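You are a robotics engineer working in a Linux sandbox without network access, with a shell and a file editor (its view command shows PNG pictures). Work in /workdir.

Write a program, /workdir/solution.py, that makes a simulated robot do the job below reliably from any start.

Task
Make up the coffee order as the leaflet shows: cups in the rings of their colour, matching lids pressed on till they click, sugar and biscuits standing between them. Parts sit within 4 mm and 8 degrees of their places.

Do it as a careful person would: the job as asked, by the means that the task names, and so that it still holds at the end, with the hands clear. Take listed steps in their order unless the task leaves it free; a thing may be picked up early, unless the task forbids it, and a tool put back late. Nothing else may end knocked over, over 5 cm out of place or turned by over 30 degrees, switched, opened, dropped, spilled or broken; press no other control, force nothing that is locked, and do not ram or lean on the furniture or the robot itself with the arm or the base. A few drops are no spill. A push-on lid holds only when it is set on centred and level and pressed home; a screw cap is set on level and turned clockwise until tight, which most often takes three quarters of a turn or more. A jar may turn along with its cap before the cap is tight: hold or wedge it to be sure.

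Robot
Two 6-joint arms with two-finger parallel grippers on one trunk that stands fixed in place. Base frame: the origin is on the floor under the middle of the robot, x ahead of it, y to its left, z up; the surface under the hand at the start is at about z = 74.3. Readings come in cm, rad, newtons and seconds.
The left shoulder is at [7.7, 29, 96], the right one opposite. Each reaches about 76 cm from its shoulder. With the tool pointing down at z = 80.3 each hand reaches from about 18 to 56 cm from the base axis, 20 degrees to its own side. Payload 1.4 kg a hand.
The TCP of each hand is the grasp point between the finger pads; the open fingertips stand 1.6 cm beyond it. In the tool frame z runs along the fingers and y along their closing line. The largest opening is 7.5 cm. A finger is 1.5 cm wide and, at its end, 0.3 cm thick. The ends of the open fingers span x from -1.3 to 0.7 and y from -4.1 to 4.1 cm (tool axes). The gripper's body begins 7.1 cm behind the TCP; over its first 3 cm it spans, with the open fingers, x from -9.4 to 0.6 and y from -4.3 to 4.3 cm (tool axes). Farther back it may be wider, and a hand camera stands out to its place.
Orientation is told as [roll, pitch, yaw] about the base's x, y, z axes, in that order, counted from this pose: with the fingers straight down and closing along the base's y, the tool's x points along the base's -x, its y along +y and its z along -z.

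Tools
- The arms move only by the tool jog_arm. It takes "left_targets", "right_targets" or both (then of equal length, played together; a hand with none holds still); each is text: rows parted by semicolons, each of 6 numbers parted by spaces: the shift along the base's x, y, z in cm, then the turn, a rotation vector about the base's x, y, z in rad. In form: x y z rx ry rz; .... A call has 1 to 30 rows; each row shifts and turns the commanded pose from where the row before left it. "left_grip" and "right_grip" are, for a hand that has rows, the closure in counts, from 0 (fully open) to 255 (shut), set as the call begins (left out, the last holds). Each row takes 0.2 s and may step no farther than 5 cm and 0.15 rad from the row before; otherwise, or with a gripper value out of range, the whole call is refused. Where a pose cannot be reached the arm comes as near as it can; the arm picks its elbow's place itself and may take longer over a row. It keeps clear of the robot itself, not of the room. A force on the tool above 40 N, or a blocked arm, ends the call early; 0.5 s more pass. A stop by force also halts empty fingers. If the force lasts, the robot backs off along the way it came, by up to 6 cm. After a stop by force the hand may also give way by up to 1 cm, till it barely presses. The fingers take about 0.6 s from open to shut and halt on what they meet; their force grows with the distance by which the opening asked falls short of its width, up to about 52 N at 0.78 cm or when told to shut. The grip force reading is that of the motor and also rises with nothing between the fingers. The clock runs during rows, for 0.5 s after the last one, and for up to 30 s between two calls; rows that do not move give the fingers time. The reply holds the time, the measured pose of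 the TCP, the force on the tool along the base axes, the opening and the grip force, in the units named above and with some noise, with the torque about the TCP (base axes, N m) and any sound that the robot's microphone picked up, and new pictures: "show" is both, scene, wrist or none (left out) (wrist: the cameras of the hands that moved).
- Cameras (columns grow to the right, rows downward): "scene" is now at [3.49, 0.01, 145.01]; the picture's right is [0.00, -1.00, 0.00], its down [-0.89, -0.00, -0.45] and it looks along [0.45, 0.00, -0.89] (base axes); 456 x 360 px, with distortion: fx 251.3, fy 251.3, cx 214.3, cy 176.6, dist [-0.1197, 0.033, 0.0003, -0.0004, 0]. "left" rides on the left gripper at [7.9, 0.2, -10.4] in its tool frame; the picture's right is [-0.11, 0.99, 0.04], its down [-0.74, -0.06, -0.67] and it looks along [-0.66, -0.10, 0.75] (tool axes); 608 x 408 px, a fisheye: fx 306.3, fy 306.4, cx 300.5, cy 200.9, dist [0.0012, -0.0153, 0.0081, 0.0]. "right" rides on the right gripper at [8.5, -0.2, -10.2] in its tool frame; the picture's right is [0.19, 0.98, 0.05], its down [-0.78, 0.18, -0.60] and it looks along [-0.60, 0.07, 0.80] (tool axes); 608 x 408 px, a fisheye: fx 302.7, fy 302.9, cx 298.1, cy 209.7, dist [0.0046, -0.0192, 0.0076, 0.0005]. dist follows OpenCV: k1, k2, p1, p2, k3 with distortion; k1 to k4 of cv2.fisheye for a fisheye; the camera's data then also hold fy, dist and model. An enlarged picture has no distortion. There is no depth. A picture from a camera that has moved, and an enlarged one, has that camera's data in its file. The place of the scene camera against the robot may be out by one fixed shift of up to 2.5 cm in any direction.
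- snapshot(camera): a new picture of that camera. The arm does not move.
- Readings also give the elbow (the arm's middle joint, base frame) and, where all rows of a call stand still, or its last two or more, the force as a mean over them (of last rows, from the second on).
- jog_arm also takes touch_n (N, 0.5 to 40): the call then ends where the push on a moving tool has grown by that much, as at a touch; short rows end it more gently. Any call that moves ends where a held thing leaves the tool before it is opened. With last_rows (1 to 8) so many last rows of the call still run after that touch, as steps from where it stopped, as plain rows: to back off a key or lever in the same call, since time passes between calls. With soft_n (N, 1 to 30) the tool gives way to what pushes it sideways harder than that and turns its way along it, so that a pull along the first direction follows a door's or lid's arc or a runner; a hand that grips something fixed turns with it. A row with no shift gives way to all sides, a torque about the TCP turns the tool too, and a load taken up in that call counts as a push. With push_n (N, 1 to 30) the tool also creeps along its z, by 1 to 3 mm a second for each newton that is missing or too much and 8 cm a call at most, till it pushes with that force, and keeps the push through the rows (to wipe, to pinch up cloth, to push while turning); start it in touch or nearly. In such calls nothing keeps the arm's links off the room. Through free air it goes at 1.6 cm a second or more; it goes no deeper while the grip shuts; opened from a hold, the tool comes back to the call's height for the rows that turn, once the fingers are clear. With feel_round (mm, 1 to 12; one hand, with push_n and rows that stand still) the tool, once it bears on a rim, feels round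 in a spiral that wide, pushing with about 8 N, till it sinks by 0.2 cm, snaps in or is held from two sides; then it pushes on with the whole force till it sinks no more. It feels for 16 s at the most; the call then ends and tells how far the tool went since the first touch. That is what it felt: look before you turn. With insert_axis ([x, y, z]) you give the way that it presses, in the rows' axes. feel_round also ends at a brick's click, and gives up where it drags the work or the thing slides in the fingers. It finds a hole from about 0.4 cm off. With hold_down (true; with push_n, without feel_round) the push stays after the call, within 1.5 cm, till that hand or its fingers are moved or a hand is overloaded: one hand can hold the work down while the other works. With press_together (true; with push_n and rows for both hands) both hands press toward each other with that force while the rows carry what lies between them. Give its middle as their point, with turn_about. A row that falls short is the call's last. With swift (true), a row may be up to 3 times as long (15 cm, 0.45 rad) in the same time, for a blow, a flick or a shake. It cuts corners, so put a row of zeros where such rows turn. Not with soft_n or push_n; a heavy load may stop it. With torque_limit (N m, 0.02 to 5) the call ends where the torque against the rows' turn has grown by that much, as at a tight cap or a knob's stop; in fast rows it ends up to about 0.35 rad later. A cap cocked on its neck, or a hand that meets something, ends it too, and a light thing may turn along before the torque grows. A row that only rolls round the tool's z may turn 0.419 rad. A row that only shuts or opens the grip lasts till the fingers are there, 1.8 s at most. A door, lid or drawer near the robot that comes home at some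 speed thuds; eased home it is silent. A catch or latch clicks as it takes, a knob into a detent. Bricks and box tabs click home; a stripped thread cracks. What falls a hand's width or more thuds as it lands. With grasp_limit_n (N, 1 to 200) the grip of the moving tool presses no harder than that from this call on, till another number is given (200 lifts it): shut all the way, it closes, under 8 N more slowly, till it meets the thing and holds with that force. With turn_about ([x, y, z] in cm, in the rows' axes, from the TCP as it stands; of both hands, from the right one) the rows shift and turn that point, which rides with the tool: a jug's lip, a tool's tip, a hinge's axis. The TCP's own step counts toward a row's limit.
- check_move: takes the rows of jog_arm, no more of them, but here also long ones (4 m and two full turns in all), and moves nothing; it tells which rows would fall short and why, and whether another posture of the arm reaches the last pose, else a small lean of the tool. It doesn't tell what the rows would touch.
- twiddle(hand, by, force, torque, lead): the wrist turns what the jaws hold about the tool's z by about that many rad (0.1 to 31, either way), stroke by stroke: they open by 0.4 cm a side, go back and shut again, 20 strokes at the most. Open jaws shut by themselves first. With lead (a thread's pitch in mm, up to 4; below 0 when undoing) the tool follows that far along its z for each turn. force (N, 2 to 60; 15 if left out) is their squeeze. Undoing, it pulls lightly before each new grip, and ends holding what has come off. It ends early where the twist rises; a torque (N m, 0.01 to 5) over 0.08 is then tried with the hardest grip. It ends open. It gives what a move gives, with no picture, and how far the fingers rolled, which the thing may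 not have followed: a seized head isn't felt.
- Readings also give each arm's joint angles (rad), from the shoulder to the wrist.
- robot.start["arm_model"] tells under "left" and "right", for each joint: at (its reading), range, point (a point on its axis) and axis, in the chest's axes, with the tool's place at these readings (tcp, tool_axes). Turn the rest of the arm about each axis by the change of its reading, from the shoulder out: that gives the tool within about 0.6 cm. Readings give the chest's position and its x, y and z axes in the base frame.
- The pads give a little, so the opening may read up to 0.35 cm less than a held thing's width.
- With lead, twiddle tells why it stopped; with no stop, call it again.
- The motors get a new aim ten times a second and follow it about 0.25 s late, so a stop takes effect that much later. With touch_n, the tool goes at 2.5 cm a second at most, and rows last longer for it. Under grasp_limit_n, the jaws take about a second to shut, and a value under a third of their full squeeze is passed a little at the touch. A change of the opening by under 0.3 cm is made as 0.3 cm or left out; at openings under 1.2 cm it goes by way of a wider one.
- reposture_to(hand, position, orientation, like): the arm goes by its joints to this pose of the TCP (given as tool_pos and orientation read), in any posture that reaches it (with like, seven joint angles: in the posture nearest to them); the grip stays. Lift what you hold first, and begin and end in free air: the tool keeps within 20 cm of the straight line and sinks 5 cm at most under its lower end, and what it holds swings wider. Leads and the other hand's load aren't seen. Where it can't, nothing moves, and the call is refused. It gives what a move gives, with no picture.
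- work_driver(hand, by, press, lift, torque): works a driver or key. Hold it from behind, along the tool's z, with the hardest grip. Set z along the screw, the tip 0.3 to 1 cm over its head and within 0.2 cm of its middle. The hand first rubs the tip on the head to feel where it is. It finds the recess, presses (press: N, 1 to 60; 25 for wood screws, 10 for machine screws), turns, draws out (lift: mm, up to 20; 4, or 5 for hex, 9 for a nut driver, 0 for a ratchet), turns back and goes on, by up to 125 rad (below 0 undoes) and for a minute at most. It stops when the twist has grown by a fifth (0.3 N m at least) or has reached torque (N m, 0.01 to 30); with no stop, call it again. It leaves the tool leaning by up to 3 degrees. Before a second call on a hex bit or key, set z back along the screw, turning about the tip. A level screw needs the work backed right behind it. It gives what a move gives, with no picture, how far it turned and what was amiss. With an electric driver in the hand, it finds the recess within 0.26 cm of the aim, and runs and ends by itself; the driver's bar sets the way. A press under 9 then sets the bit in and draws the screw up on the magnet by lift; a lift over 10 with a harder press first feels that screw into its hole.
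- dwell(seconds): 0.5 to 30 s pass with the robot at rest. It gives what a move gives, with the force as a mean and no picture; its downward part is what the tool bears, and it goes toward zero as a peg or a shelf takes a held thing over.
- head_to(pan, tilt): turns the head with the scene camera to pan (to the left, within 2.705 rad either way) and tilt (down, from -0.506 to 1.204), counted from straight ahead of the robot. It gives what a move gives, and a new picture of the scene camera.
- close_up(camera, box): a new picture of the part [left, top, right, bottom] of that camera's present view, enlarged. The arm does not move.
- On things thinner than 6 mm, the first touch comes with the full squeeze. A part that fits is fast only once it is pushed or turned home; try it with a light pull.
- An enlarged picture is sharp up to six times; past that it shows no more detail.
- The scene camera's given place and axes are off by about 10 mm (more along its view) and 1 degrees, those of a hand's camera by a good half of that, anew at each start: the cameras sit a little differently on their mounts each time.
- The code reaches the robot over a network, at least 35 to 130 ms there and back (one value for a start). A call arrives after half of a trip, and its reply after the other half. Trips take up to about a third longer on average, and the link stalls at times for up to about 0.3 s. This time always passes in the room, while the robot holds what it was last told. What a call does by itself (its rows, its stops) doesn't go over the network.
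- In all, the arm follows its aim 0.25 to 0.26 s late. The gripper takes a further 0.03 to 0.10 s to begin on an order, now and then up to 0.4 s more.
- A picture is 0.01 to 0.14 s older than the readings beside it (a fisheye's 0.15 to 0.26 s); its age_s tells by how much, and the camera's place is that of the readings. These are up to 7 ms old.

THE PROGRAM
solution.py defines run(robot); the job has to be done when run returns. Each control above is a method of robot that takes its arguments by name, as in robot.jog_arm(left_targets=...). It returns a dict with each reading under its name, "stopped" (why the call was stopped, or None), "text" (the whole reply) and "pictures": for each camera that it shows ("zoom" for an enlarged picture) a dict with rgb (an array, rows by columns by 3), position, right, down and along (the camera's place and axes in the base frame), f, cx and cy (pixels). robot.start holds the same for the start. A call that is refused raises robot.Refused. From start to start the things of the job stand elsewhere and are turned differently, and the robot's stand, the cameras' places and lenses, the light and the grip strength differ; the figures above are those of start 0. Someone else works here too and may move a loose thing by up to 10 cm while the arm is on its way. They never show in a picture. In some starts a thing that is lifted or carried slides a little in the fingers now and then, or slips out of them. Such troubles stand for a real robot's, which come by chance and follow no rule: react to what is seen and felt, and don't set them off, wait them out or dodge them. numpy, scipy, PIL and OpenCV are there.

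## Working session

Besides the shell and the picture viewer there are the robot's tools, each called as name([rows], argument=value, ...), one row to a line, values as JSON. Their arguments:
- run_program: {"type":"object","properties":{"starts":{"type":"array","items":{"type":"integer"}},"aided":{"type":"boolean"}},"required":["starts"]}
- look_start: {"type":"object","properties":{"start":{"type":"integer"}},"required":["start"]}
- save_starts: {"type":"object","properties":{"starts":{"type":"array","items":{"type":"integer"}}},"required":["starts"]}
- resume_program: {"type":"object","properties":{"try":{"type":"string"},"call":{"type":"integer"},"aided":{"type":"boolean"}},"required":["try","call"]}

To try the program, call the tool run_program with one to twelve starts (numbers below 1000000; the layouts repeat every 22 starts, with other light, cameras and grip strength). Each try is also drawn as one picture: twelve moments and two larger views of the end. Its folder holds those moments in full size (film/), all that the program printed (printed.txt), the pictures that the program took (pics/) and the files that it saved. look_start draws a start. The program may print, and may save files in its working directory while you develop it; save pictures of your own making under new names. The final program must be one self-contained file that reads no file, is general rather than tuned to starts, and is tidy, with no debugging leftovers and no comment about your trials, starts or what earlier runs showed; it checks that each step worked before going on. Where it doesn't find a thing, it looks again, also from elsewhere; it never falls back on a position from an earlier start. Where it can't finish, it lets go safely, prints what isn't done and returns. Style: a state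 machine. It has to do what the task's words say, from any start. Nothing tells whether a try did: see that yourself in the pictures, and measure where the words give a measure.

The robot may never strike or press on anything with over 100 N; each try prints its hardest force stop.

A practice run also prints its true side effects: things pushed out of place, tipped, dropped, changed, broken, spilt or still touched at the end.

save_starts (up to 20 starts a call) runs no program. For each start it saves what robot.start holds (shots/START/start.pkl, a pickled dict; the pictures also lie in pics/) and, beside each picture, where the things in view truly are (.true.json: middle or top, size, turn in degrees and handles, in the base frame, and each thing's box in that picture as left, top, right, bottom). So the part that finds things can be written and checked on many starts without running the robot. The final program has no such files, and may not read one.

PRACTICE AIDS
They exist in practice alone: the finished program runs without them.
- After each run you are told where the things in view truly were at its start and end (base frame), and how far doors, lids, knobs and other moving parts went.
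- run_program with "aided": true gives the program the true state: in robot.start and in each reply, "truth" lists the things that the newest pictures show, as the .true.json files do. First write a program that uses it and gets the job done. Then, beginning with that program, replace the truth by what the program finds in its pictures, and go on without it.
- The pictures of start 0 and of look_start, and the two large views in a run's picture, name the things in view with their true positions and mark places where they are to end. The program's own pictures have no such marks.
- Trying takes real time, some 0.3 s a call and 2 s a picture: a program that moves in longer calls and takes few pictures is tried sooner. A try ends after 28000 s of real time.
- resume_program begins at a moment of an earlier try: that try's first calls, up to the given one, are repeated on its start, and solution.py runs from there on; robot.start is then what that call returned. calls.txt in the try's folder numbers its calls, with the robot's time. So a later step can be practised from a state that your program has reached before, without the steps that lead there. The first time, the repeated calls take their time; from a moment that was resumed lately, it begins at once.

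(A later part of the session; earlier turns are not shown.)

```bash
cd /workdir && cat mk.sh && wc -l parts/* && cat parts/6_job.py
```

```text
#!/bin/sh
# mk.sh [final|extra.py]
cd /workdir
if [ "$1" = final ]; then cat parts/*.py > solution.py; else cat parts/*.py dev/tail.py $1 > solution.py; fi
python3 -c "import ast;ast.parse(open('solution.py').read())" && wc -l solution.py
python3 dev/lint.py
   158 parts/1_base.py
   622 parts/2_shapes.py
   366 parts/3_arm.py
   284 parts/4_plan.py
   163 parts/5_scene.py
   651 parts/6_job.py
  2244 total
# ---------------------------------------------------------------- the job

TABLE_GUESS = 74.0
# Where a hand looks at the carrier from: its offset from it, on its own side, lean and swerve.
LOOKOUTS = [((-14, 12, 23), 10, 0), ((-8, 30, 17), 20, 17), ((6, 30, 17), 25, 0),
            ((2, 16, 15), 25, 17), ((-8, 7, 14), 25, -17), ((-12, -4, 15), 25, 0),
            ((-6, 5, 21), 5, 17)]
# Where a hand searches the table from: its place on its own side, its heading and its lean.
SEARCH_POSTS = [(26, 34, 24, 0.5, 0), (26, 38, 18, 0.0, -24), (32, 26, 24, 0.0, 0),
                (26, 14, 18, 0.0, -24), (28, 16, 24, -0.5, 0)]
# Where a hand watches a seat from while the other fills it: its offset, on its own side.
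WATCH_POSTS = np.array([(-5.5, 19, 26), (-13, 15, 26), (3, 19.5, 26)])
# Where a part that caught on the rim of its seat is aimed next, in the tool's heading.
PECKS = 0.2 * np.array([(0, 0, 0), (0, 0, 0), (1, 0, 0), (-1, 0, 0), (0, 1, 0), (0, -1, 0)])
AIM_HEIGHTS = np.array([5.6, 3.4, 2.1, 1.5, 0.9, 0.3])
MOST_OFF, MOST_TILT = 0.4, 8 * DEG
MOST_LAG = 0.065
MOST_ATTEMPTS = 12
LID_FORCE = 31


class State(Enum):
    CALIBRATE = auto()
    SURVEY = auto()
    SEARCH = auto()
    COMB = auto()
    CHOOSE = auto()
    PEEK = auto()
    APPROACH = auto()
    GRASP = auto()
    CARRY = auto()
    MEASURE = auto()
    AIM = auto()
    THREAD = auto()
    INSERT = auto()
    RELEASE = auto()
    CHECK = auto()
    HAND_OVER = auto()
    PUT_BACK = auto()
    BACK_OFF = auto()
    TRACE = auto()
    REVIEW = auto()
    FINISH = auto()
    DONE = auto()


HOLDING = (State.CARRY, State.MEASURE, State.AIM, State.THREAD, State.INSERT, State.HAND_OVER)
AT_WORK = (State.PEEK, State.APPROACH, State.GRASP, *HOLDING, State.RELEASE, State.CHECK)
SEARCHING = (State.SEARCH, State.COMB, State.TRACE)


class Job:
    """The state machine: each state has a method of its name, which gives the next state."""

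    def __init__(self, robot):
        self.link = Link(robot)
        self.head = Head(self.link)
        self.arms = [Arm(self.link, name) for name in ("left", "right")]
        self.scene = None
        self.plan = None
        self.offer = None           # the plan of a hand that holds the part out to the other
        self.gripped = None         # the part as the fingers took it, in the tool's axes
        self.held = None            # the same as it was last seen
        self.watcher_offset = None  # from the frame of the watching hand to that of the other
        self.attempts = Counter()   # by the name of the part
        self.visits = Counter()     # of each state since the plan was made

    def run(self):
        state = State.CALIBRATE
        while state is not State.DONE:
            self.visits[state] += 1
            try:
                state = getattr(self, state.name.lower())()
            except Slipped:
                state = State.BACK_OFF
            except (self.link.robot.Refused, ValueError, cv2.error) as trouble:
                print(f"{state.name} could not go on: {trouble}")
                state = self.after_trouble(state)
        seats = self.scene.seats if self.scene else seats_of_the_order()
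        undone = [seat.name for seat in seats if not seat.part]
        print("Not done: " + ", ".join(undone) if undone else "The order is made up.")

    def after_trouble(self, state):
        """The state that follows a refused call or a picture that can't be measured."""
        if state in HOLDING and (self.plan.seat or self.plan.hands_over):
            return State.PUT_BACK
        if state in AT_WORK:
            return State.BACK_OFF
        if state in SEARCHING:
            return State.SURVEY
        return State.DONE if state is State.FINISH else State.FINISH

    # helpers

    def planner(self):
        return Planner(self.arms, self.scene.carrier, self.scene.things())

    def screens(self):
        others = [thing for thing in self.scene.things() if thing is not self.plan.part]
        return self.hands() + others

    def hands(self):
        return [part for arm in self.arms for part in arm.parts()]

    def park(self):
        self.watcher_offset = None
        for arm in self.arms:
            arm.park()

    def sight_carrier(self, arm, calibration):
        """Look at the carrier from each lookout; tells from how many it was found."""
        count = 0
        for offset, lean, swerve in LOOKOUTS:
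            middle = calibration.carrier.position
            place = middle + np.multiply(offset, (1, arm.side, 1))
            arm.face(place, bearing(middle - place) + arm.side * swerve * DEG, lean)
            if arm.fingertips_match < 0.85:
                arm.find_fingertips()
            view = arm.look()
            found = find_carrier(view, calibration.carrier, 7, np.array([-5, 0, 5]) * DEG,
                                 arm.parts())
            if found.match > 0.55:
                calibration.add(arm, view, found)
                calibration.solve()
                count += 1
        arm.park()
        return count

    def look_round(self, place):
        """Enlarged pictures of the place from the head, and from two sides with the nearer hand."""
        arm, box = self.arms[int(place[1] < 0)], place + lattice((-6, 6), (-6, 6), (-3, 5))
        views = [self.head.look(box)]
        for swerve in (-0.8, 0.8):
            arm.face(place, bearing(place - arm.shoulder) + swerve, 10, point=(-3, 0, 17))
            views.append(arm.look(box))
        arm.park()
        return views

    def follow(self, part, changes, lost_at):
        """Look for a fallen part where the table has changed, first near where it was lost."""
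        changes = sorted(changes, key=lambda c: (5 + norm(c[1][:2] - lost_at)) / min(c[0], 8))
        leads = [(place, [change]) for area, place, change in changes if area > 1]
        for place, views in leads[:3] + [(np.r_[lost_at, self.scene.table + 3], [])]:
            near = self.look_round(place)
            found = locate(views + near, part, place, self.scene.things())
            likely = part.kind != "stick" or yellowness(near, found) > 0.22
            if likely and self.scene.add_stray(found):
                break

    def open_seats(self):
        """The seats of the leaflet's first step that is neither done nor given up."""
        seats = [seat for seat in self.scene.seats
                 if seat.is_ready() and self.attempts[seat.name] < MOST_ATTEMPTS]
        return [seat for seat in seats if seat.kind == seats[0].kind]

    def see_held(self):
        """The part as it hangs in the fingers; it may have slid along their faces and, unless it
        is a lid held by its dome, turned. A stick's sides fit at any height, so its foot is also
        sought lower down."""
        views, screens, tool = self.look_at(self.hanging()), self.screens(), self.plan.arm.pose()
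        part, handling = self.gripped.moved(tool), HANDLING[self.held.kind]
        yaw = part.kind == "biscuit"
        doubt, faces = doubts(0.3, 0.2, handling.sway, yaw), tool[:3, [2, 0, 1]]
        found = best_match(fit(views, each, doubt, screens) for each in (part, part.from_near()))
        swing = 0 if part.kind == "lid" and self.plan.part.stands() else 24
        slid = [seek(views, part, handling.slide, doubts(0.3, 0.3, swing / 6, yaw), screens, faces,
                     depths=(-0.15, 0, 0.15), angles=[angle * DEG])
                for angle in range(-swing, swing + 1, 4)]
        better = [each for each in slid if norm(each.position - part.position) < handling.slide
                  and each.match > found.match + 0.08 and each.seen > found.seen]
        found = max(better, key=worth, default=found)
        found = best_match([found, fit(views, self.hanging(), doubt, screens, window=0.12)])
        sags = np.arange(0, 1.7, 0.4) if part.kind == "stick" else ()
        lower = [found.moved(frame(position=-sag * found.pose[:3, 2])) for sag in sags]
        return best_match([found] + [fit(views, each, doubt, screens) for each in lower])

    def shut(self, width):
        """Shut the fingers on the part, but no further than to the width."""
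        arm, kind = self.plan.arm, self.held.kind
        arm.grip(width, grasp_limit_n=HANDLING[kind].squeeze)
        arm.least_width = 0.1 if kind == "stick" else 0.6 * self.plan.grip.width

    def grip_feels_right(self):
        width, felt = self.plan.grip.width, self.plan.arm.width()
        return (0.1 if self.plan.part.kind == "stick" else width - 0.45) < felt < width + 0.45

    def if_held(self, found, state):
        """Take over how the part was found in the fingers; gives the state if it's well held.
        For a stick that isn't seen the fingers feel, by shutting all the way."""
        if found.match > (FAIR_MATCH if self.grip_feels_right() else GOOD_MATCH):
            self.held = found.moved(inv(self.plan.arm.pose()))
        elif self.held.kind == "stick":
            self.shut(0)
        elif not self.grip_feels_right() and self.plan.seat:
            return State.PUT_BACK
        return state

    def see_loose(self, part):
        """The part under the open hand. Its height at rest is known better than it is seen."""
        arm, screens = self.plan.arm, self.screens()
        if not part.stands() and part.kind not in SLIM:
            view = arm.look_at(part, 2.0)
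            return seek(view, part, 2.0, doubts(0.7, 0.7, 2, 2), screens, view.pose[:3, :3])
        part = part.moved(frame(position=(self.plan.part.position - part.position) * UP))
        yaw = 10 * (part.kind == "biscuit" or not part.stands())
        return seek(arm.look_at(part, 1.5), part, 1.5, doubts(1, 0.06, 0, yaw), screens)

    def watcher(self):
        return next(arm for arm in self.arms if arm is not self.plan.arm)

    def look_at(self, part):
        """Enlarged pictures of the part from the hand at work and, if it watches, the other."""
        views = [self.plan.arm.look_at(part, 2.0)]
        if self.watcher_offset is not None:
            views.append(self.watcher().look_at(part, 2.5))
            views[1].pose = self.watcher_offset @ views[1].pose
        return views

    def hanging(self):
        return self.held.moved(self.plan.arm.pose())

    def watch_post(self):
        """The post from which the other hand sees most of the seat's mouth, across the view of
        the hand at work."""
        plan, watcher = self.plan, self.watcher()
        mouth = put(plan.goal, revolved([(1, self.rim()), (1, self.rim() + 1.5)], 12))
        ahead = unit((plan.goal[:3, 3] - put(plan.release, HAND_CAMERA)) * (1, 1, 0))

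        def merit(post):
            eye = put(post, HAND_CAMERA)
            hidden = sum(part.hides(eye, mouth).mean()
                         for part in self.scene.seated(self.scene.carrier))
            across = norm(np.cross(ahead, unit((plan.goal[:3, 3] - eye) * (1, 1, 0))))
            return min(across, 0.8) - 2 * hidden

        place = (*plan.goal[:2, 3], self.scene.table)
        return max((watcher.stance(place + offset, bearing(-offset), 30)
                    for offset in WATCH_POSTS * (1, watcher.side, 1)), key=merit)

    def look_by_seat(self, part, carrier):
        """Pictures of the part that are set right by the carrier's marks next to it, with the
        things that hide it in them."""
        views, screens = self.look_at(part), self.hands() + self.scene.seated(carrier)
        for view in views:
            seen = fit(view, carrier, doubts(0.3, 0), screens + [part], window=0.5)
            view.pose = shifted(view.pose, carrier.position - seen.position)
        return views, screens + [carrier]

    def see_by_seat(self, part, carrier, doubt):
        views, screens = self.look_by_seat(part, carrier)
        return fit(views, part, doubt, screens, window=0.5)

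    def see_at_hole(self, carrier):
        """The held stick as seen, the level way from its foot to its hole, and its print."""
        views, screens = self.look_by_seat(self.hanging(), carrier)
        stick = fit(views, self.hanging(), doubts(0.15, 0, 2), screens, window=0.5)
        foot = fit(views, replace(stick, name="foot of a stick"), doubts(0.15, 0.05, 5), screens)
        way = self.plan.goal[:3, 3] - foot.world(max(0.2, -self.over_rim()) * UP)
        return stick, way * (1, 1, 0), [print_of(view, stick, screens) for view in views]

    def see_seat(self, carrier):
        """Find the goal anew from the carrier in the hand's picture; gives the carrier as seen."""
        if self.plan.seat:
            arm = self.plan.arm
            view = arm.look()
            screens = arm.parts() + [self.hanging()] + self.scene.seated(carrier)
            known = self.scene.carrier
            level = replace(known, pose=frame(known.pose[:3, :3], carrier.position))
            found = fit(view, level, doubts(0.4, 0.3, 0.5, 0.7), screens, window=0.7)
            carrier = found if found.match > FAIR_MATCH else carrier
            self.plan.goal = self.plan.seat.pose(carrier)
        return carrier

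    def tool_goal(self, height):
        """The tool's pose that holds the part as it is to stand, at this height over its goal."""
        goal = self.plan.goal
        twist = yaw_of(inv(goal) @ self.plan.release @ self.held.pose)
        if self.held.kind == "biscuit":
            twist -= wrapped(twist, np.pi)
        return shifted(goal @ upright((0, 0, 0), twist), height * UP) @ inv(self.held.pose)

    def peck(self, state):
        """How far beside its seat the part is aimed, after so many visits of the state."""
        return turn(bearing(self.plan.release[:3, 2]) * UP) @ PECKS[self.visits[state] % len(PECKS)]

    def foot(self):
        return put(self.plan.arm.pose(), self.held.position)

    def rim(self):
        """The height of the seat's rim over the goal."""
        return HANDLING[self.held.kind].depth * self.held.scale if self.plan.seat else 0.0

    def over_rim(self):
        return self.foot()[2] - self.plan.goal[2, 3] - self.rim()

    def lift(self):
        """Take the held part straight up to the height of travel."""
        arm = self.plan.arm
        for _ in range(3):
            goal = self.planner().raised(arm.pose(), norm(self.held.position))
            if goal[2, 3] > arm.pose()[2, 3] + 0.5:
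                arm.edge_to(goal)

    def balk(self):
        """The hand doesn't get to the part in this stance; another is to be tried."""
        self.plan.arm.balks.append(self.plan.grasp)
        return State.BACK_OFF

    def not_there(self):
        """The hand doesn't see the part where it was thought to be."""
< truncated lines 325-349 >
...          if sightings >= 4 and calibration.solve() < 4 * self.visits[State.CALIBRATE]:
                self.scene = Scene(calibration.carrier)
                self.scene.find_leaflet(self.head.look())
                return State.SURVEY
        for owner in [self.head] + self.arms:
            owner.errors = np.zeros_like(owner.errors)
        return State.CALIBRATE if self.visits[State.CALIBRATE] < 3 else State.FINISH

    def survey(self):
        """With the arms out of the way, find the carrier and all that stands round it."""
        scene = self.scene
        self.park()
        scene.look_over(self.head)
        scene.loose = list(scene.strays)
        scene.take_stock(scene.overviews, nearest=18, farthest=63)
        scene.outset = scene.outset or (scene.overviews, list(scene.loose))
        return State.CHOOSE

    def search(self):
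        """A part of this step hasn't been found: look for it from the hands."""
        for arm in self.arms:
            views = []
            for x, y, height, heading, lean in SEARCH_POSTS:
                arm.face((x, y * arm.side, self.scene.table + height), heading * arm.side, lean)
                views.append(arm.look())
            arm.park()
            self.scene.take_stock(views, nearest=12, farthest=70)
        return State.CHOOSE

    def comb(self):
        """A part is still missing: look wherever the table has changed since the outset."""
        scene = self.scene
        before, loose = scene.outset
        known = loose + scene.loose + scene.seated(scene.carrier)
        for name in dict.fromkeys(seat.name for seat in self.open_seats()):
            if scene.missing(name):
                self.follow(Thing(name, np.eye(4), scene.carrier.scale),
                            scene.changes(before, known), scene.carrier.position[:2])
        return State.CHOOSE

    def choose(self):
        """Pick the next move of this step: that of a fallen part first, then the hardest."""
        scene, seats = self.scene, self.open_seats()
        if not seats:
            return State.REVIEW
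        names = dict.fromkeys(seat.name for seat in seats)
        plans = [self.planner().first_move(parts, named(seats, name)) for name in names
                 if (parts := named(scene.strays, name) or named(scene.loose, name))]
        plans = [plan for plan in plans if plan.merit > 0]
        if plans:
            self.plan = min(plans, key=lambda plan: (plan.part not in scene.strays, plan.merit))
            self.held = None
            self.attempts[self.plan.part.name] += 1
            self.visits.clear()
            return State.PEEK if self.plan.is_blind() else State.APPROACH
        for state in (State.SEARCH, State.COMB):
            if not self.visits[state]:
                return state
        self.attempts.update(dict.fromkeys(names, MOST_ATTEMPTS // 2))
        self.visits.clear()
        return State.SURVEY

    def peek(self):
        """The hand won't see the part from above, so it measures its place from ahead."""
        plan, part = self.plan, self.plan.part
        plan.arm.face((PLATE_EDGE + 10, part.position[1], self.scene.table + 14), 0, -30)
        found = self.see_loose(part.from_near())
        if found.match < FAIR_MATCH:
            return self.not_there()
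        part.pose, plan.grasp = found.pose, found.pose @ inv(part.pose) @ plan.grasp
        return State.APPROACH

    def approach(self):
        """Come down over the part with open fingers, steering by pictures if they can show it."""
        plan, arm, up = self.plan, self.plan.arm, self.plan.way_up()
        part = plan.part.from_near()
        to_top = (part.corners() @ up).max() - (put(plan.grasp, FINGER_ENDS) @ up).min()
        near = shifted(plan.grasp, (to_top + 3.5) * up)
        over = self.planner().raised(shifted(near, 3 * up), 4.6)
        if not (arm.move(over, width=plan.grip.opening) and arm.move(near, pace=2)):
            return self.balk()
        for height in (2.0, 1.0, 0.4):
            if not self.visits[State.PEEK]:
                found = self.see_loose(part)
                if found.match < FAIR_MATCH:
                    return self.not_there()
                part, plan.grasp = found, found.pose @ inv(part.pose) @ plan.grasp
            if not arm.edge_to(shifted(plan.grasp, (to_top + height) * plan.way_up())):
                return self.balk()
        if norm(np.cross(gap(plan.grasp, arm.pose())[:3], plan.way_up())) > 0.6:
            return self.balk()
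        self.held = replace(plan.part, pose=inv(plan.grasp) @ part.pose)
        return State.GRASP

    def grasp(self):
        """Go down round the part, shut the fingers on it and lift it."""
        plan, arm, kind, up = self.plan, self.plan.arm, self.held.kind, self.plan.way_up()
        depth = gap(arm.pose(), plan.grasp)[:3] @ up
        if arm.lower(depth, stride=1.0, give=0.5 if kind == "lid" else 0.9, up=up) > 0.4:
            return self.balk()
        self.held = self.held.moved(inv(arm.pose()) @ plan.grasp)
        self.held.pose[1, 3] = 0
        if kind == "stick":
            self.held.name = "held stick"
        self.gripped = self.held
        self.shut(plan.grip.width / 2 if kind == "stick" else 0)
        if not self.grip_feels_right():
            return State.BACK_OFF
        self.link.snaps = 0
        if self.offer:
            giver, self.offer = self.offer.arm, None
            giver.step_back()
        if under_plate(plan.part):
            arm.edge_by(max(PLATE_BOTTOM - 1.6 - plan.part.top(), 0.5) * up, pace=0.4)
            arm.edge_by((under_plate(self.hanging()) + 0.5, 0, 0))
        arm.edge_by(2.4 * UP, pace=0.4)
        self.lift()
        return self.if_held(self.see_held(), State.CARRY)

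    def carry(self):
        """Take the part over everything else to above its goal."""
        plan, arm = self.plan, self.plan.arm
        self.lift()
        over = self.planner().raised(plan.release, norm(self.held.position))
        arm.edge_to(over, pace=2.5)
        if norm(gap(over, arm.pose())[:3]) > 2.5:
            if self.visits[State.CARRY] < 3:
                return State.CARRY
            if plan.seat or plan.hands_over:
                return State.PUT_BACK
        return State.MEASURE

    def measure(self):
        """See how the part hangs over its goal; the other hand helps to see a slim one."""
        scene, plan, watcher = self.scene, self.plan, self.watcher()
        self.watcher_offset = None
        if plan.seat and self.held.kind in SLIM:
            watcher.move(self.watch_post(), rest=3)
            seen = scene.see_carrier(watcher, doubts(1, 1, 1, 3), self.hands() + [self.hanging()])
            if norm(seen.corners() - scene.carrier.corners(), axis=1).max() > 2:
                scene.move_carrier(seen)
            if seen.match > FAIR_MATCH:
                self.watcher_offset = self.see_seat(scene.carrier).pose @ inv(seen.pose)
        return self.if_held(self.see_held(), State.HAND_OVER if plan.hands_over else State.AIM)

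    def aim(self):
        """Come down to just over the rim of the seat, steering by pictures of the carrier."""
        plan, arm, carrier = self.plan, self.plan.arm, self.scene.carrier
        aside, threads = self.peck(State.INSERT), plan.seat and self.held.kind == "stick"
        heights = AIM_HEIGHTS[:-2] if threads else AIM_HEIGHTS
        for height in heights[heights < max(self.over_rim() - 0.4, 2.2)]:
            tool = shifted(self.tool_goal(self.rim() + height), aside)
            if height > 2.0:
                arm.edge_to(tool)
            else:
                arm.edge_by(put(tool, self.held.position) - self.foot())
            carrier = self.see_seat(carrier)
            if height == AIM_HEIGHTS[-3] and self.watcher_offset is not None:
                found = self.see_by_seat(self.hanging(), carrier, doubts(0.15, 0.1, 1))
                if found.match > FAIR_MATCH:
                    self.held = found.moved(inv(arm.pose()))
                elif self.visits[State.AIM] < 3:
                    self.lift()
                    return State.MEASURE
        if threads:
            return State.THREAD
        plan.goal = shifted(plan.goal, aside)
        miss = norm((self.foot() - plan.goal[:3, 3])[:2])
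        if miss < HANDLING[self.held.kind].aim + 0.02 * self.visits[State.AIM] or not plan.seat:
            return State.INSERT
        arm.edge_by(2.5 * UP)
        return State.AIM if self.visits[State.AIM] < 12 else State.PUT_BACK

    def thread(self):
        """Steer a stick into its hole in small steps. A catch on the rim isn't felt and would
        kink the stick, so it is drawn back as soon as it strays or its print stays behind."""
        carrier, leeway = self.see_seat(self.scene.carrier), 0.01 * self.visits[State.THREAD]
        aside, free_print = 0.25 * self.peck(State.THREAD), None
        for _ in range(20):
            stick, way, seen_print = self.see_at_hole(carrier)
            height, lag = self.over_rim(), print_lag(free_print or seen_print, seen_print)
            room = HANDLING["stick"].aim + leeway + 0.4 * abs(height)
            if stick.match < FAIR_MATCH or norm(way + aside) > room or abs(lag) > MOST_LAG + leeway:
                break
            if height < -1:
                return State.INSERT
            if height > 0.25:
                free_print = seen_print
            self.plan.arm.steer(self.foot(), way + aside, down=0.22)
        self.lift()
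        return State.MEASURE if self.visits[State.THREAD] < 25 else State.PUT_BACK

    def insert(self):
        """Lower the part into its seat; a lid is pressed till it snaps."""
        plan, arm, kind = self.plan, self.plan.arm, self.held.kind
        if self.over_rim() > -0.1:
            arm.edge_by(put(plan.goal, (self.rim() - 0.2) * UP) - self.foot())
        depth = self.foot()[2] - plan.goal[2, 3] - (0.15 if kind == "stick" else 0.0)
        left = arm.lower(depth, stride=0.5, give=1.0)
        if kind == "biscuit" and left > 0.5:
            arm.wiggle(0.9)
            left = arm.lower(self.foot()[2] - plan.goal[2, 3], stride=0.5, give=0.6)
        home = left < 0.5 or not plan.seat
        if plan.seat and kind == "lid":
            if left < self.rim() + 0.3 and not self.link.snaps:
                arm.press(LID_FORCE)
            home = self.link.snaps > 0
        if home:
            return State.RELEASE
        arm.relax()
        self.lift()
        most = 2 if kind == "lid" else len(PECKS)
        return State.MEASURE if self.visits[State.INSERT] < most else State.PUT_BACK

    def release(self):
        """Let go and draw the hand up."""
        plan, arm = self.plan, self.plan.arm
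        if self.held.kind == "lid" or not plan.seat:
            arm.relax()
        easy_to_find = plan.part.kind not in SLIM and plan.goal[2, 3] < self.scene.table + 0.2
        plan.goal = arm.pose() @ self.held.pose
        arm.grip(plan.grip.opening)
        self.scene.forget(plan.part)
        arm.edge_by(5 * UP)
        if plan.seat:
            return State.CHECK
        self.withdraw()
        return State.SURVEY if easy_to_find else State.TRACE

    def check(self):
        """See whether the part sits in its seat; a lid shows that by its snap."""
        plan, scene, kind = self.plan, self.scene, self.held.kind
        part = replace(plan.part.from_near(), pose=plan.goal)
        screens = self.hands() + scene.seated(scene.carrier)
        carrier = fit(plan.arm.look(), scene.carrier, doubts(0.4, 0.3, 0.5, 0.7), screens + [part],
                      window=0.9)
        goal = plan.seat.pose(carrier)
        part.pose = goal @ upright((0, 0, 0), yaw_of(part.pose) - yaw_of(goal))
        if kind == "lid":
            found, sits = part, self.link.snaps > 0
        else:
            doubt = doubts(0.2, 0.15, HANDLING[kind].sway, kind == "biscuit")
            found = self.see_by_seat(part, carrier, doubt)
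            sits = (found.match > (FAIR_MATCH if kind in SLIM else GOOD_MATCH)
                    and norm(found.middle() - part.middle()) < MOST_OFF
                    and tilt_of(found.pose) < MOST_TILT)
        self.withdraw()
        if not sits:
            return State.TRACE
        scene.forget(plan.part)
        plan.seat.part = found.moved(inv(carrier.pose))
        return State.SURVEY

    def hand_over(self):
        """An upturned part is held out to the other hand, which takes it by its top."""
        part = replace(self.plan.part, pose=self.hanging().pose)
        planner = self.planner().with_swap(self.plan.part, part)
        planner.things += self.plan.arm.parts()
        plan = planner.move(part, planner.rests(part), [self.watcher()])
        if plan.merit <= 0:
            return State.PUT_BACK
        self.scene.forget(self.plan.part)
        self.offer, self.plan = self.plan, plan
        self.visits.clear()
        return State.APPROACH

    def put_back(self):
        """The part can't go on as it is held: take it to a free spot of the table."""
        self.watcher().park()
        self.plan.arm.balks.append(self.plan.release)
        self.plan = self.planner().way_out(self.plan)
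        self.visits.clear()
        return State.CARRY

    def back_off(self):
        """The fingers hold nothing: open them, draw the hand up and see where the part is."""
        plan, arm = self.plan, self.plan.arm
        if self.offer:
            self.plan, self.offer = self.offer, None
            self.gripped = self.held = plan.part.moved(inv(self.plan.arm.pose()))
            arm.step_back()
            return State.PUT_BACK
        arm.grip(max(plan.grip.opening, arm.width() + 0.7))
        self.withdraw()
        if plan.seat and self.visits[State.MEASURE]:
            return State.CHECK
        return State.TRACE if self.held or plan.part in self.scene.strays else State.SURVEY

    def trace(self):
        """Find where a part has got to that has left the fingers outside its seat."""
        scene, part, lost_at = self.scene, self.plan.part, self.plan.arm.pose()[:2, 3]
        self.park()
        scene.forget(part)
        before = scene.overviews
        scene.look_over(self.head)
        self.follow(part, scene.changes(before, [part]), lost_at)
        return State.SURVEY

    def review(self):
        """See whether the sticks and biscuits, which only stand in their seats, are still there."""
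        scene = self.scene
        view = self.head.look(scene.carrier.position + CARRIER_BOX)
        for seat in scene.seats:
            if seat.part and seat.kind in SLIM and not scene.shows_seated([view], seat):
                place = seat.part.moved(scene.carrier.pose).middle()
                if not scene.shows_seated(self.look_round(place), seat):
                    seat.part = None
        return State.SURVEY if self.open_seats() else State.FINISH

    def finish(self):
        """Take the hands clear."""
        self.park()
        return State.DONE


def run(robot):
    Job(robot).run()
```

```bash
cd /workdir && cat parts/5_scene.py && cat dev/ed.py
```

```text
# ---------------------------------------------------------------- what is where

CARRIER_BOX = lattice((-15, 15), (-15, 15), (0, 8))
NEARBY = 0.3 * lattice(range(-2, 3), range(-2, 3), (0,))
YAWS = [turn(yaw * DEG * UP) for yaw in range(0, 180, 10)]
GOOD_MATCH, FAIR_MATCH = 0.7, 0.45
CADDY_CANDIDATES = 8


def named(items, name):
    return [item for item in items if item.name == name]


class Scene:
    """The carrier with its seats, and the loose things round it."""

    def __init__(self, carrier):
        self.carrier = carrier
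        self.table = carrier.position[2]
        self.seats = seats_of_the_order()
        self.fixtures = [PLATE]
        self.loose = []
        self.strays = []     # loose parts that have fallen, and that a survey wouldn't find
        self.mistaken = []   # parts that weren't there when a hand came for them
        self.overviews = []
        self.outset = None   # the first overviews, and the loose things that were found in them

    def seated(self, carrier):
        return [seat.part.moved(carrier.pose) for seat in self.seats if seat.part]

    def things(self):
        return [self.carrier] + self.seated(self.carrier) + self.loose + self.fixtures

    def missing(self, name):
        empty = sum(not seat.part for seat in named(self.seats, name))
        return (CADDY_CANDIDATES if name == "caddy" else empty) - len(named(self.loose, name))

    def forget(self, part):
        self.loose = [thing for thing in self.loose if thing is not part]
        self.strays = [thing for thing in self.strays if thing is not part]

    def find_leaflet(self, view):
        """Find the leaflet, so that no hand meets it and its drawings aren't taken for parts."""
        behind = upright(self.carrier.position + (22, 0, 0))
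        found = best_match(seek(view, Thing("leaflet", behind, scale), 20, doubts(2, 0, 0, 4),
                                angles=np.arange(-18, 19, 3) * DEG)
                           for scale in np.arange(0.92, 1.1, 0.02))
        if found.match > GOOD_MATCH:
            self.fixtures.append(found)

    def see_carrier(self, camera, doubt, screens=()):
        """The carrier as the camera sees it; it is sought farther off if it has been moved."""
        view = camera.look(self.carrier.position + CARRIER_BOX)
        near = seek(view, self.carrier, 1.5, doubt, [*screens, *self.seated(self.carrier)])
        if near.match > GOOD_MATCH:
            return near
        view = camera.look(self.carrier.position + 1.7 * CARRIER_BOX)
        far = seek(view, self.carrier, 12, doubt, [*screens, *self.seated(self.carrier)],
                   angles=np.arange(-48, 49, 4) * DEG)
        far = fit(view, far, doubt, [*screens, *self.seated(far)], window=0.9)
        return far if far.match > near.match + 0.1 else near

    def move_carrier(self, found):
        if found.match > FAIR_MATCH:
            pose = upright((*found.position[:2], self.table), yaw_of(found.pose))
            self.carrier = replace(self.carrier, pose=pose)

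    def look_over(self, head):
        """Find the carrier, and take enlarged pictures of the two halves of the table."""
        self.move_carrier(self.see_carrier(head, doubts(1, 0, 0, 5)))
        heights = (self.table, self.table + 5)
        self.overviews = [head.look(lattice((18, 72), (-4 * side, 51 * side), heights))
                          for side in (1, -1)]

    def place_at(self, view, pixel):
        """Where the line of sight through the pixel first comes near the table or a thing."""
        line = view.pose[:3, 3] + np.outer(np.arange(40, 130, 0.5), view.ray(pixel))
        room = [line[:, 2] - self.table - 1] + [thing.distance(line) for thing in self.things()]
        return line[np.argmax(np.min(room, axis=0) < 0.7)]

    def changes(self, before, known):
        """Where the overviews differ from those before, apart from the known things: the area
        and the place of each patch, with the picture of the difference."""
        for old, new in zip(before, self.overviews):
            change = new.minus(old)
            mask = (norm(change.rgb, axis=2) > 30).astype(np.uint8)
            for thing in known:
                pixels = new.project(thing.corners()).astype(np.int32)
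                cv2.fillConvexPoly(mask, cv2.convexHull(pixels), 0)
            mask = cv2.morphologyEx(mask, cv2.MORPH_OPEN, np.ones((3, 3)))
            mask = cv2.morphologyEx(mask, cv2.MORPH_CLOSE, np.ones((9, 9)))
            for left, top, width, height, area in cv2.connectedComponentsWithStats(mask)[2][1:]:
                place = self.place_at(new, (left + width / 2, top + height / 2))
                yield area / new.pixels_per_cm(place) ** 2, place, change

    def add_stray(self, found):
        """Take the fit for a fallen part if it is clear and of no known thing; tells if so."""
        apart = min(norm(thing.middle() - found.middle()) for thing in self.things())
        if found.match < (0.75 if found.kind == "stick" else 0.6) or apart < 1.2:
            return False
        self.strays.append(found)
        self.loose.append(found)
        return True

    def shows_seated(self, views, seat):
        """Whether one of the views shows the seat's part in its place."""
        part = seat.part.moved(self.carrier.pose)
        screens = [self.carrier] + [other.part.moved(self.carrier.pose) for other in self.seats
                                    if other.part and other is not seat]
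        return any(fit(view, part, doubts(0.15, 0.1, 1), screens).match > 0.3 for view in views)

    def free_spots(self, nearest, farthest):
        spots = lattice(np.arange(nearest, farthest, 0.5), np.arange(-56, 56, 0.5), (self.table,))
        for thing in self.things():
            reach = norm(thing.corners() - thing.position, axis=1).max() + 2
            near = norm(spots - thing.position, axis=1) < reach
            near[near] = thing.distance(spots[near] + 0.3 * UP) < 1.5
            spots = spots[~near]
        return spots

    def gather(self, views, name, spots, turns, least):
        """Add the clearest things of this name at the spots, as many as are missing."""
        sample, screens, found = Thing(name, np.eye(4), self.carrier.scale), self.things(), []
        for view in views if self.missing(name) else ():
            for score, thing in scan(view, sample, spots, turns, screens, self.missing(name) + 3):
                score *= 0.5 ** sum(other.name == name and norm(other.position - thing.position) < 2
                                    for other in self.mistaken)
                if score > least and (thing.kind not in ("cup", "lid")
                                      or looks_right(view, thing, screens)):
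                    found.append((score, thing))
        for _, thing in sorted(found, key=lambda entry: -entry[0]):
            apart = 3 if thing.kind in SLIM else 5
            if self.missing(name) and all(norm(other.position - thing.position) > apart
                                          for other in self.loose if other.kind == thing.kind):
                self.loose.append(thing)

    def find_caddies(self, views):
        """Find the caddies and what stands in them. A strip of brown floor can look like a caddy,
        so of all that do, those two are kept in which most parts stand."""
        self.gather(views, "caddy", self.free_spots(18, 76), YAWS, 0.15)
        caddies = named(self.loose, "caddy")
        pockets = np.vstack([(x, 0, CADDY_FLOOR) + NEARBY for x in (POCKET_AT, -POCKET_AT)])
        for name in ("biscuit", "sugar stick") if caddies else ():
            self.gather(views, name, np.vstack([caddy.world(pockets) for caddy in caddies]),
                        [caddy.pose[:3, :3] for caddy in caddies], 0.25)
        stock = Counter()
        for part in self.loose:
            round_it = [caddy for caddy in caddies if caddy.distance(part.position) < 0]
            if round_it and part.kind in SLIM and part not in self.strays:
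                caddy = best_match(round_it)
                part.pose = frame(caddy.pose[:3, :3], part.position)
                stock[caddy] += 1
        for caddy in sorted(caddies, key=lambda each: -stock[each])[2:]:
            self.forget(caddy)

    def take_stock(self, views, nearest, farthest):
        """Find the caddies with their parts, and the cups and lids that stand so far ahead."""
        self.find_caddies(views)
        for name, least in (("black cup", 0.35), ("black lid", 0.45), ("white cup", 0.35),
                            ("white lid", 0.45)):
            self.gather(views, name, self.free_spots(nearest, farthest), [np.eye(3)], least)


def sub(f,a,b,n=1):
    f='/workdir/parts/'+[x for x in __import__('os').listdir('/workdir/parts') if x.startswith(str(f))][0]
    s=open(f).read(); assert s.count(a)>=1,('missing',a); assert n==0 or s.count(a)==n,('count',s.count(a),a); open(f,'w').write(s.replace(a,b))
def span(f,a,b,new):
    f='/workdir/parts/'+[x for x in __import__('os').listdir('/workdir/parts') if x.startswith(str(f))][0]
    s=open(f).read(); i=s.index(a); j=s.index(b,i+1) if b else len(s); open(f,'w').write(s[:i]+new+s[j:])
```

```bash
cd /workdir && sed -n 318,356p parts/6_job.py && cat parts/4_plan.py
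```

```text
    # the states

    def calibrate(self):
        """Learn the errors of the arms and the cameras from many looks at the carrier."""
        self.park()
        self.head.turn_to(0.0, 1.05 - 0.05 * self.visits[State.CALIBRATE])
        guess = Thing("carrier", upright((42, 0, TABLE_GUESS)))
        found = find_carrier(self.head.lens, guess, 24, np.arange(0, 360, 6) * DEG)
        view = self.head.look(found.position + CARRIER_BOX)
        found = fit(view, found, doubts(2, 2, 4, 4))
        if found.match > FAIR_MATCH:
            eye = view.pose[:3, 3]
            scale = (eye[2] - TABLE_GUESS) / (eye[2] - found.position[2])
            pose = upright(eye + scale * (found.position - eye), yaw_of(found.pose))
            calibration = Calibration(Thing("carrier", pose, scale))
            calibration.add(self.head, view, found)
            sightings = min([self.sight_carrier(arm, calibration) for arm in self.arms])
            if sightings >= 4 and calibration.solve() < 4 * self.visits[State.CALIBRATE]:
                self.scene = Scene(calibration.carrier)
                self.scene.find_leaflet(self.head.look())
                return State.SURVEY
        for owner in [self.head] + self.arms:
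            owner.errors = np.zeros_like(owner.errors)
        return State.CALIBRATE if self.visits[State.CALIBRATE] < 3 else State.FINISH

    def survey(self):
        """With the arms out of the way, find the carrier and all that stands round it."""
        scene = self.scene
        self.park()
        scene.look_over(self.head)
        scene.loose = list(scene.strays)
        scene.take_stock(scene.overviews, nearest=18, farthest=63)
        scene.outset = scene.outset or (scene.overviews, list(scene.loose))
        return State.CHOOSE

    def search(self):
        """A part of this step hasn't been found: look for it from the hands."""
        for arm in self.arms:
            views = []
# ---------------------------------------------------------------- planning

@dataclass(frozen=True)
class Handling:
    """How a kind of part is taken and put in; lengths are at scale 1."""
    play: float     # how much wider than the part the fingers open
    squeeze: float  # N
    sway: float     # degrees by which the part may tilt in the grip
    slide: float    # how far it may slide in the grip and still be held
    aim: float      # how nearly it has to be over its seat before it is lowered
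    depth: float    # how far it sinks into its seat


@dataclass(frozen=True)
class Hold:
    """Where the fingers can take a kind of part; lengths are at scale 1."""
    height: float            # of the fingertips over the part's foot
    width: float             # of the part between them
    bite: tuple              # the point of the tool through which the part's axis passes
    leans: range             # of the tool from that axis, in degrees
    turn: tuple = (0, 0, 0)  # of all this about the part's middle


WELL_DEPTH = CARRIER_TOP - CARRIER_FLOOR
HANDLING = {
    "cup": Handling(2.0, 12, 0.5, 2.4, 0.2, WELL_DEPTH),
    "lid": Handling(0.95, 12, 0.5, 1.2, 0.1, 0.45),
    "stick": Handling(1.5, 1, 4, 3.0, 0.05, WELL_DEPTH),
    "biscuit": Handling(1.5, 8, 2, 3.0, 0.1, WELL_DEPTH),
}
DEEP, SHALLOW = (-0.1, 0, 0.4), (0, 0, 1.35)
CROSSWISE, UPTURNED = (0, 0, np.pi / 2), (np.pi, 0, 0)
FROM_THE_END, FROM_ALL_ROUND = range(-30, 55, 6), range(-138, 139, 6)
# A part that stands is taken by the first hold; the others are for one that has fallen.
HOLDS = {
    "cup": [Hold(4.1, 6.03, DEEP, FROM_ALL_ROUND), Hold(4.1, 5.0, DEEP, FROM_THE_END, UPTURNED)],
    "lid": [Hold(LID_SHOULDER + 0.25, 2 * DOME_RADIUS, (0.25, 0, FINGERTIP), FROM_THE_END),
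            Hold(0.55, 2 * LID_RADIUS, (0, 0, 1.0), range(-60, 91, 6), UPTURNED)],
    "stick": [Hold(5.0, 2 * STICK_RADIUS, bite, FROM_ALL_ROUND) for bite in (DEEP, SHALLOW)],
    "biscuit": [Hold(4.1, 2 * BISCUIT_HALF[0], DEEP, FROM_ALL_ROUND, CROSSWISE),
                Hold(4.1, 2 * BISCUIT_HALF[0], SHALLOW, FROM_ALL_ROUND, CROSSWISE),
                Hold(1.5, 2 * BISCUIT_HALF[0], SHALLOW, FROM_ALL_ROUND, CROSSWISE),
                Hold(4.1, 2 * BISCUIT_HALF[1], SHALLOW, FROM_ALL_ROUND)],
}
LEANS = (20, 15, 25, 10, 30, 34, 38, 42, 46, 50, 54, 0, -6, -12, -18, -24, -29)
TRAVEL_HEIGHT = 9.4
HOLE_MOUTH = revolved([(HOLE_RADIUS, WELL_DEPTH), (HOLE_RADIUS, WELL_DEPTH + 1.5)], 12)
HANDOVER = np.array([38.0, 0.0, 22.0])
HAND_POINTS = np.vstack([HAND_CAMERA + 1.2 * lattice((-1, 0, 1), (-1, 0, 1), (-1, 0, 1)),
                         lattice((1, 3, 5, 7), (-1, 1), (-11,)),
                         lattice((-9.4, -4.4, 0.6), (-6.5, -3, 0, 3, 6.5), (-6.5,))])
FINGER_ENDS = lattice(FINGER[0][1:3], (0,), (FINGERTIP,))
PLATE = Thing("plate", np.eye(4))


class Grip:
    """A hold on a part at one lean, with the tool's pose in the part's axes."""

    def __init__(self, part, hold, lean, merit):
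        axes, middle = tool_axes(0, lean * DEG), part.scale * SHAPES[part.name].middle
        tips = np.r_[(axes @ hold.bite)[:2], (FINGER_ENDS @ axes[2]).min()]
        from_middle = hold.height * part.scale * UP - tips - middle
        self.tool = frame(turn(hold.turn), middle) @ frame(axes, from_middle)
        self.merit = merit
        self.width = hold.width * part.scale
        self.opening = min(OPENING, self.width + HANDLING[part.kind].play)
        sides = np.array([1, -1])
        self.points = np.vstack([
            *(lattice(np.linspace(back, front, 4), sides * (self.opening / 2 + thickness), (z,))
              for z, back, front, thickness in FINGER), HAND_POINTS])

    def hand(self, tool):
        """Points of the open hand that need room; the fingertips need less of it below them."""
        return put(tool, self.points) + 0.4 * UP * (self.points[:, 2:] == FINGERTIP)


def grips_on(part):
    """The grips on the part as it is now, the best first."""
    if part.stands():
        choices, span = [(HOLDS[part.kind][0], lean) for lean in LEANS], 25
    else:
        choices, span = [(hold, lean) for hold in HOLDS[part.kind] for lean in hold.leans], 80
    grips = [Grip(part, hold, lean, 2 - abs(lean - LEANS[0]) / span) for hold, lean in choices]
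    return sorted(grips, key=lambda grip: -grip.merit)


@dataclass(eq=False)
class Seat:
    """Where a part belongs, and the part once it is there; both in the carrier's axes."""
    name: str
    at: np.ndarray
    under: "Seat" = None
    part: Thing = None

    @property
    def kind(self):
        return self.name.split()[-1]

    def is_ready(self):
        return not self.part and (not self.under or self.under.part)

    def pose(self, carrier):
        """Where the part's foot has to go. A lid goes where its cup really stands."""
        place = self.at * carrier.scale
        if self.under and self.under.part:
            place = np.r_[self.under.part.world(CUP_HEIGHT * UP)[:2], place[2]]
        return carrier.pose @ frame(position=place)


def seats_of_the_order():
    """All seats, in the order of the leaflet's steps."""
    sides, to_lid = (1, -1), (CUP_HEIGHT - HANDLING["lid"].depth) * UP
    cups = [Seat(f"{colour} cup", np.r_[np.multiply(RING_AT, (end, side)), CARRIER_FLOOR])
            for side in sides for end, colour in ((1, "white"), (-1, "black"))]
    lids = [Seat(cup.name.replace("cup", "lid"), cup.at + to_lid, cup) for cup in cups]
    return cups + lids + [Seat(name, np.array([0, side * y, CARRIER_FLOOR]))
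                          for name, y in (("sugar stick", HOLE_AT), ("biscuit", SLOT_AT))
                          for side in sides]


def under_plate(part):
    """How far the part has to come ahead before it can be lifted past the robot's plate."""
    return max(0.0, PLATE_EDGE + 1 - part.corners()[:, 0].min())


@dataclass
class Plan:
    """An arm takes the part with the tool at grasp and leaves it at goal with the tool at release.

    A plan works if its merit is above 0. With no seat, the goal is a spot on the table, or one
    in the air where the other hand takes the part over.
    """
    merit: float = -np.inf
    arm: Arm = None
    part: Thing = None
    grip: Grip = None
    grasp: np.ndarray = None
    goal: np.ndarray = None
    release: np.ndarray = None
    seat: Seat = None
    hands_over: bool = False

    def is_blind(self):
        """Whether the robot's plate hides much of the part from the hand that is over it."""
        eye = put(self.grasp, HAND_CAMERA) + 2 * self.way_up()
        return PLATE.hides(eye, self.part.corners()).mean() > 0.4

    def way_up(self):
        """From where the fingers come to the part."""
        return UP if self.part.stands() and not under_plate(self.part) else -self.grasp[:3, 2]


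def best_of(plans):
    return max(plans, key=lambda plan: plan.merit, default=Plan())


class Planner:
    """Chooses the arm, the grip and the stances of the hand among the things as they stand."""

    def __init__(self, arms, carrier, things):
        self.arms, self.carrier, self.things = arms, carrier, things
        self.table = carrier.position[2]

    def raised(self, tool, hang):
        """The tool's pose once what hangs so far below it is up at the height of travel."""
        height = self.table + TRAVEL_HEIGHT * self.carrier.scale + hang
        return shifted(tool, max(0.0, height - tool[2, 3]) * UP)

    def onward(self, part, stop, goals):
        """The best move of the part once it has been taken to the stop."""
        there = replace(part, pose=stop)
        return self.with_swap(part, there).move(there, goals)

    def with_swap(self, old, new):
        return Planner(self.arms, self.carrier,
                       [new if thing is old else thing for thing in self.things])

    def stance(self, plan, pose, least):
        """The merit, if over the least, and the tool's pose of the best turn of the plan's grip
        about the part when that is at this pose."""
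        arm, grip, foot = plan.arm, plan.grip, pose[:3, 3]
        across = bearing(foot - arm.shoulder) + 90 * DEG
        obstacles = [thing for thing in self.things if thing is not plan.part
                     and norm((thing.position - foot)[:2]) > 1 and thing.distance(foot) < 20]
        twists = ((0, np.pi) if plan.part.kind == "biscuit"
                  else bearing(pose[2]) + np.arange(0, 360, 12) * DEG)
        tools = [pose @ upright((0, 0, 0), twist) @ grip.tool for twist in twists]
        strains = [0.5 * abs(wrapped(bearing(tool[:, 1]) - across)) + 0.5 * abs(tool[2, 1])
                   for tool in tools]
        best = (-np.inf, None)
        for i in np.argsort(strains):
            tool, hand, bar = tools[i], grip.hand(tools[i]), max(least, best[0])
            merit = min(2 - strains[i], arm.trust(tool), 3 * (hand[:, 2].min() - self.table - 0.3))
            for place in (self.raised(tool, norm(grip.tool[:3, 3])), tool):
                if merit > bar:
                    merit = min(merit, arm.slack(place) - 0.4)
            for thing in obstacles:
                if merit > bar and thing.top() > hand[:, 2].min() - 1.2:
                    merit = min(merit, 1.5 * (thing.distance(hand).min() - 0.3))
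                if merit > bar and thing.kind == plan.part.kind == "stick":
                    hidden = thing.hides(put(tool, HAND_CAMERA), put(pose, HOLE_MOUTH))
                    merit = min(merit, 2 - 1.5 * hidden.mean())
            if merit > bar:
                best = (merit, tool)
        return min(plan.merit, best[0]), best[1]

    def deliver(self, plan, goals, least=-1.0):
        """The plan completed by the best of the goals, if that has more than the least merit."""
        best = Plan()
        for goal in goals:
            if plan.merit > max(least, best.merit):
                merit, release = self.stance(plan, goal, max(least, best.merit))
                best = best_of([best, replace(plan, merit=merit, goal=goal, release=release)])
        return best

    def move(self, part, goals, arms=None):
        """The best way to take the part to one of the goals."""
        best = Plan(-1.0)
        for grip, arm in itertools.product(grips_on(part), arms or self.arms):
            if grip.merit > best.merit:
                plan = Plan(grip.merit, arm, part, grip)
                plan.merit, plan.grasp = self.stance(plan, part.pose, best.merit)
                best = best_of([best, self.deliver(plan, goals, best.merit)])
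        return best

    def rests(self, part, axes=np.eye(3)):
        """Poses of the part with these axes, turned every way, on free spots of the table."""
        nearest = min(thing.position[0] for thing in self.things if thing.kind != "plate")
        spots = lattice(np.arange(np.clip(nearest, 30, 44), 50, 5), np.arange(-30, 31, 5),
                        (self.table,))
        for thing in self.things:
            if thing is not part:
                spots = spots[thing.distance(spots + UP) > 5.5]
        sample = part.centred(np.zeros(3), axes)
        count = 8 if not sample.stands() else 4 if part.kind == "biscuit" else 1
        return [upright(spot - sample.bottom() * UP, 45 * DEG * i) @ sample.pose
                for spot in spots for i in range(count)]

    def way_out(self, plan):
        """The plan changed so that the part is stood on the table, or else left where it was."""
        plan = replace(plan, seat=None, hands_over=False)
        return best_of([replace(plan, merit=0, goal=plan.part.pose, release=plan.grasp),
                        self.deliver(replace(plan, merit=2), self.rests(plan.part))])

    def relay(self, part, stops, goals_from):
        """The best move to one of the stops from which the part can go on to a goal."""
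        return self.move(part, [stop for stop in stops
                                if self.onward(part, stop, goals_from(stop)).merit > 0.5])

    def stand_up(self, part):
        """The first of the moves that stand a fallen part on the table."""
        plan, tilt = self.move(part, self.rests(part)), tilt_of(part.pose)
        if plan.merit > 0.2:
            return plan
        if part.kind == "lid" or tilt > 120 * DEG:
            poses = [frame(turn([arm.side * 90 * DEG, 0, 0]), HANDOVER + self.table * UP)
                     for arm in self.arms]
            offer = best_of(self.move(part, [pose], [arm]) for pose, arm in zip(poses, self.arms))
            return best_of([plan, replace(offer, hands_over=True)])
        hinge = unit(np.cross(UP, part.pose[:3, 2]))
        lying = turn((RESTING_TILTS[part.kind][1] * DEG - tilt) * hinge) @ part.pose[:3, :3]
        return best_of([plan, self.relay(part, self.rests(part, lying), lambda stop: [
            upright((*stop[:2, 3], self.table), yaw * DEG) for yaw in (0, 90)])])

    def first_move(self, parts, seats):
        """The move of one of these like parts that also leaves a good move for the other."""
        if not parts[0].stands():
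            return self.stand_up(parts[0])
        ranked, goals = [], [seat.pose(self.carrier) for seat in seats]
        for part, (seat, goal) in itertools.product(parts, zip(seats, goals)):
            plan = replace(self.move(part, [goal]), seat=seat)
            later = [self.with_swap(part, replace(part, pose=goal)).move(other, [place]).merit
                     for other, place in itertools.product(parts, goals)
                     if plan.merit > 0 and other is not part and place is not goal]
            merits = np.minimum([plan.merit, *later], 1.0)
            rank = merits.min() + 0.1 * (plan.merit + merits[1:].sum())
            ranked.append((plan.merit > 0, rank, plan))
        plan = max(ranked, key=lambda entry: entry[:2])[2]
        if plan.merit > (0 if parts[0].kind in SLIM else 0.3):
            return plan
        relays = [self.relay(part, self.rests(part), lambda _: goals) for part in parts]
        return best_of([plan, *relays])
```

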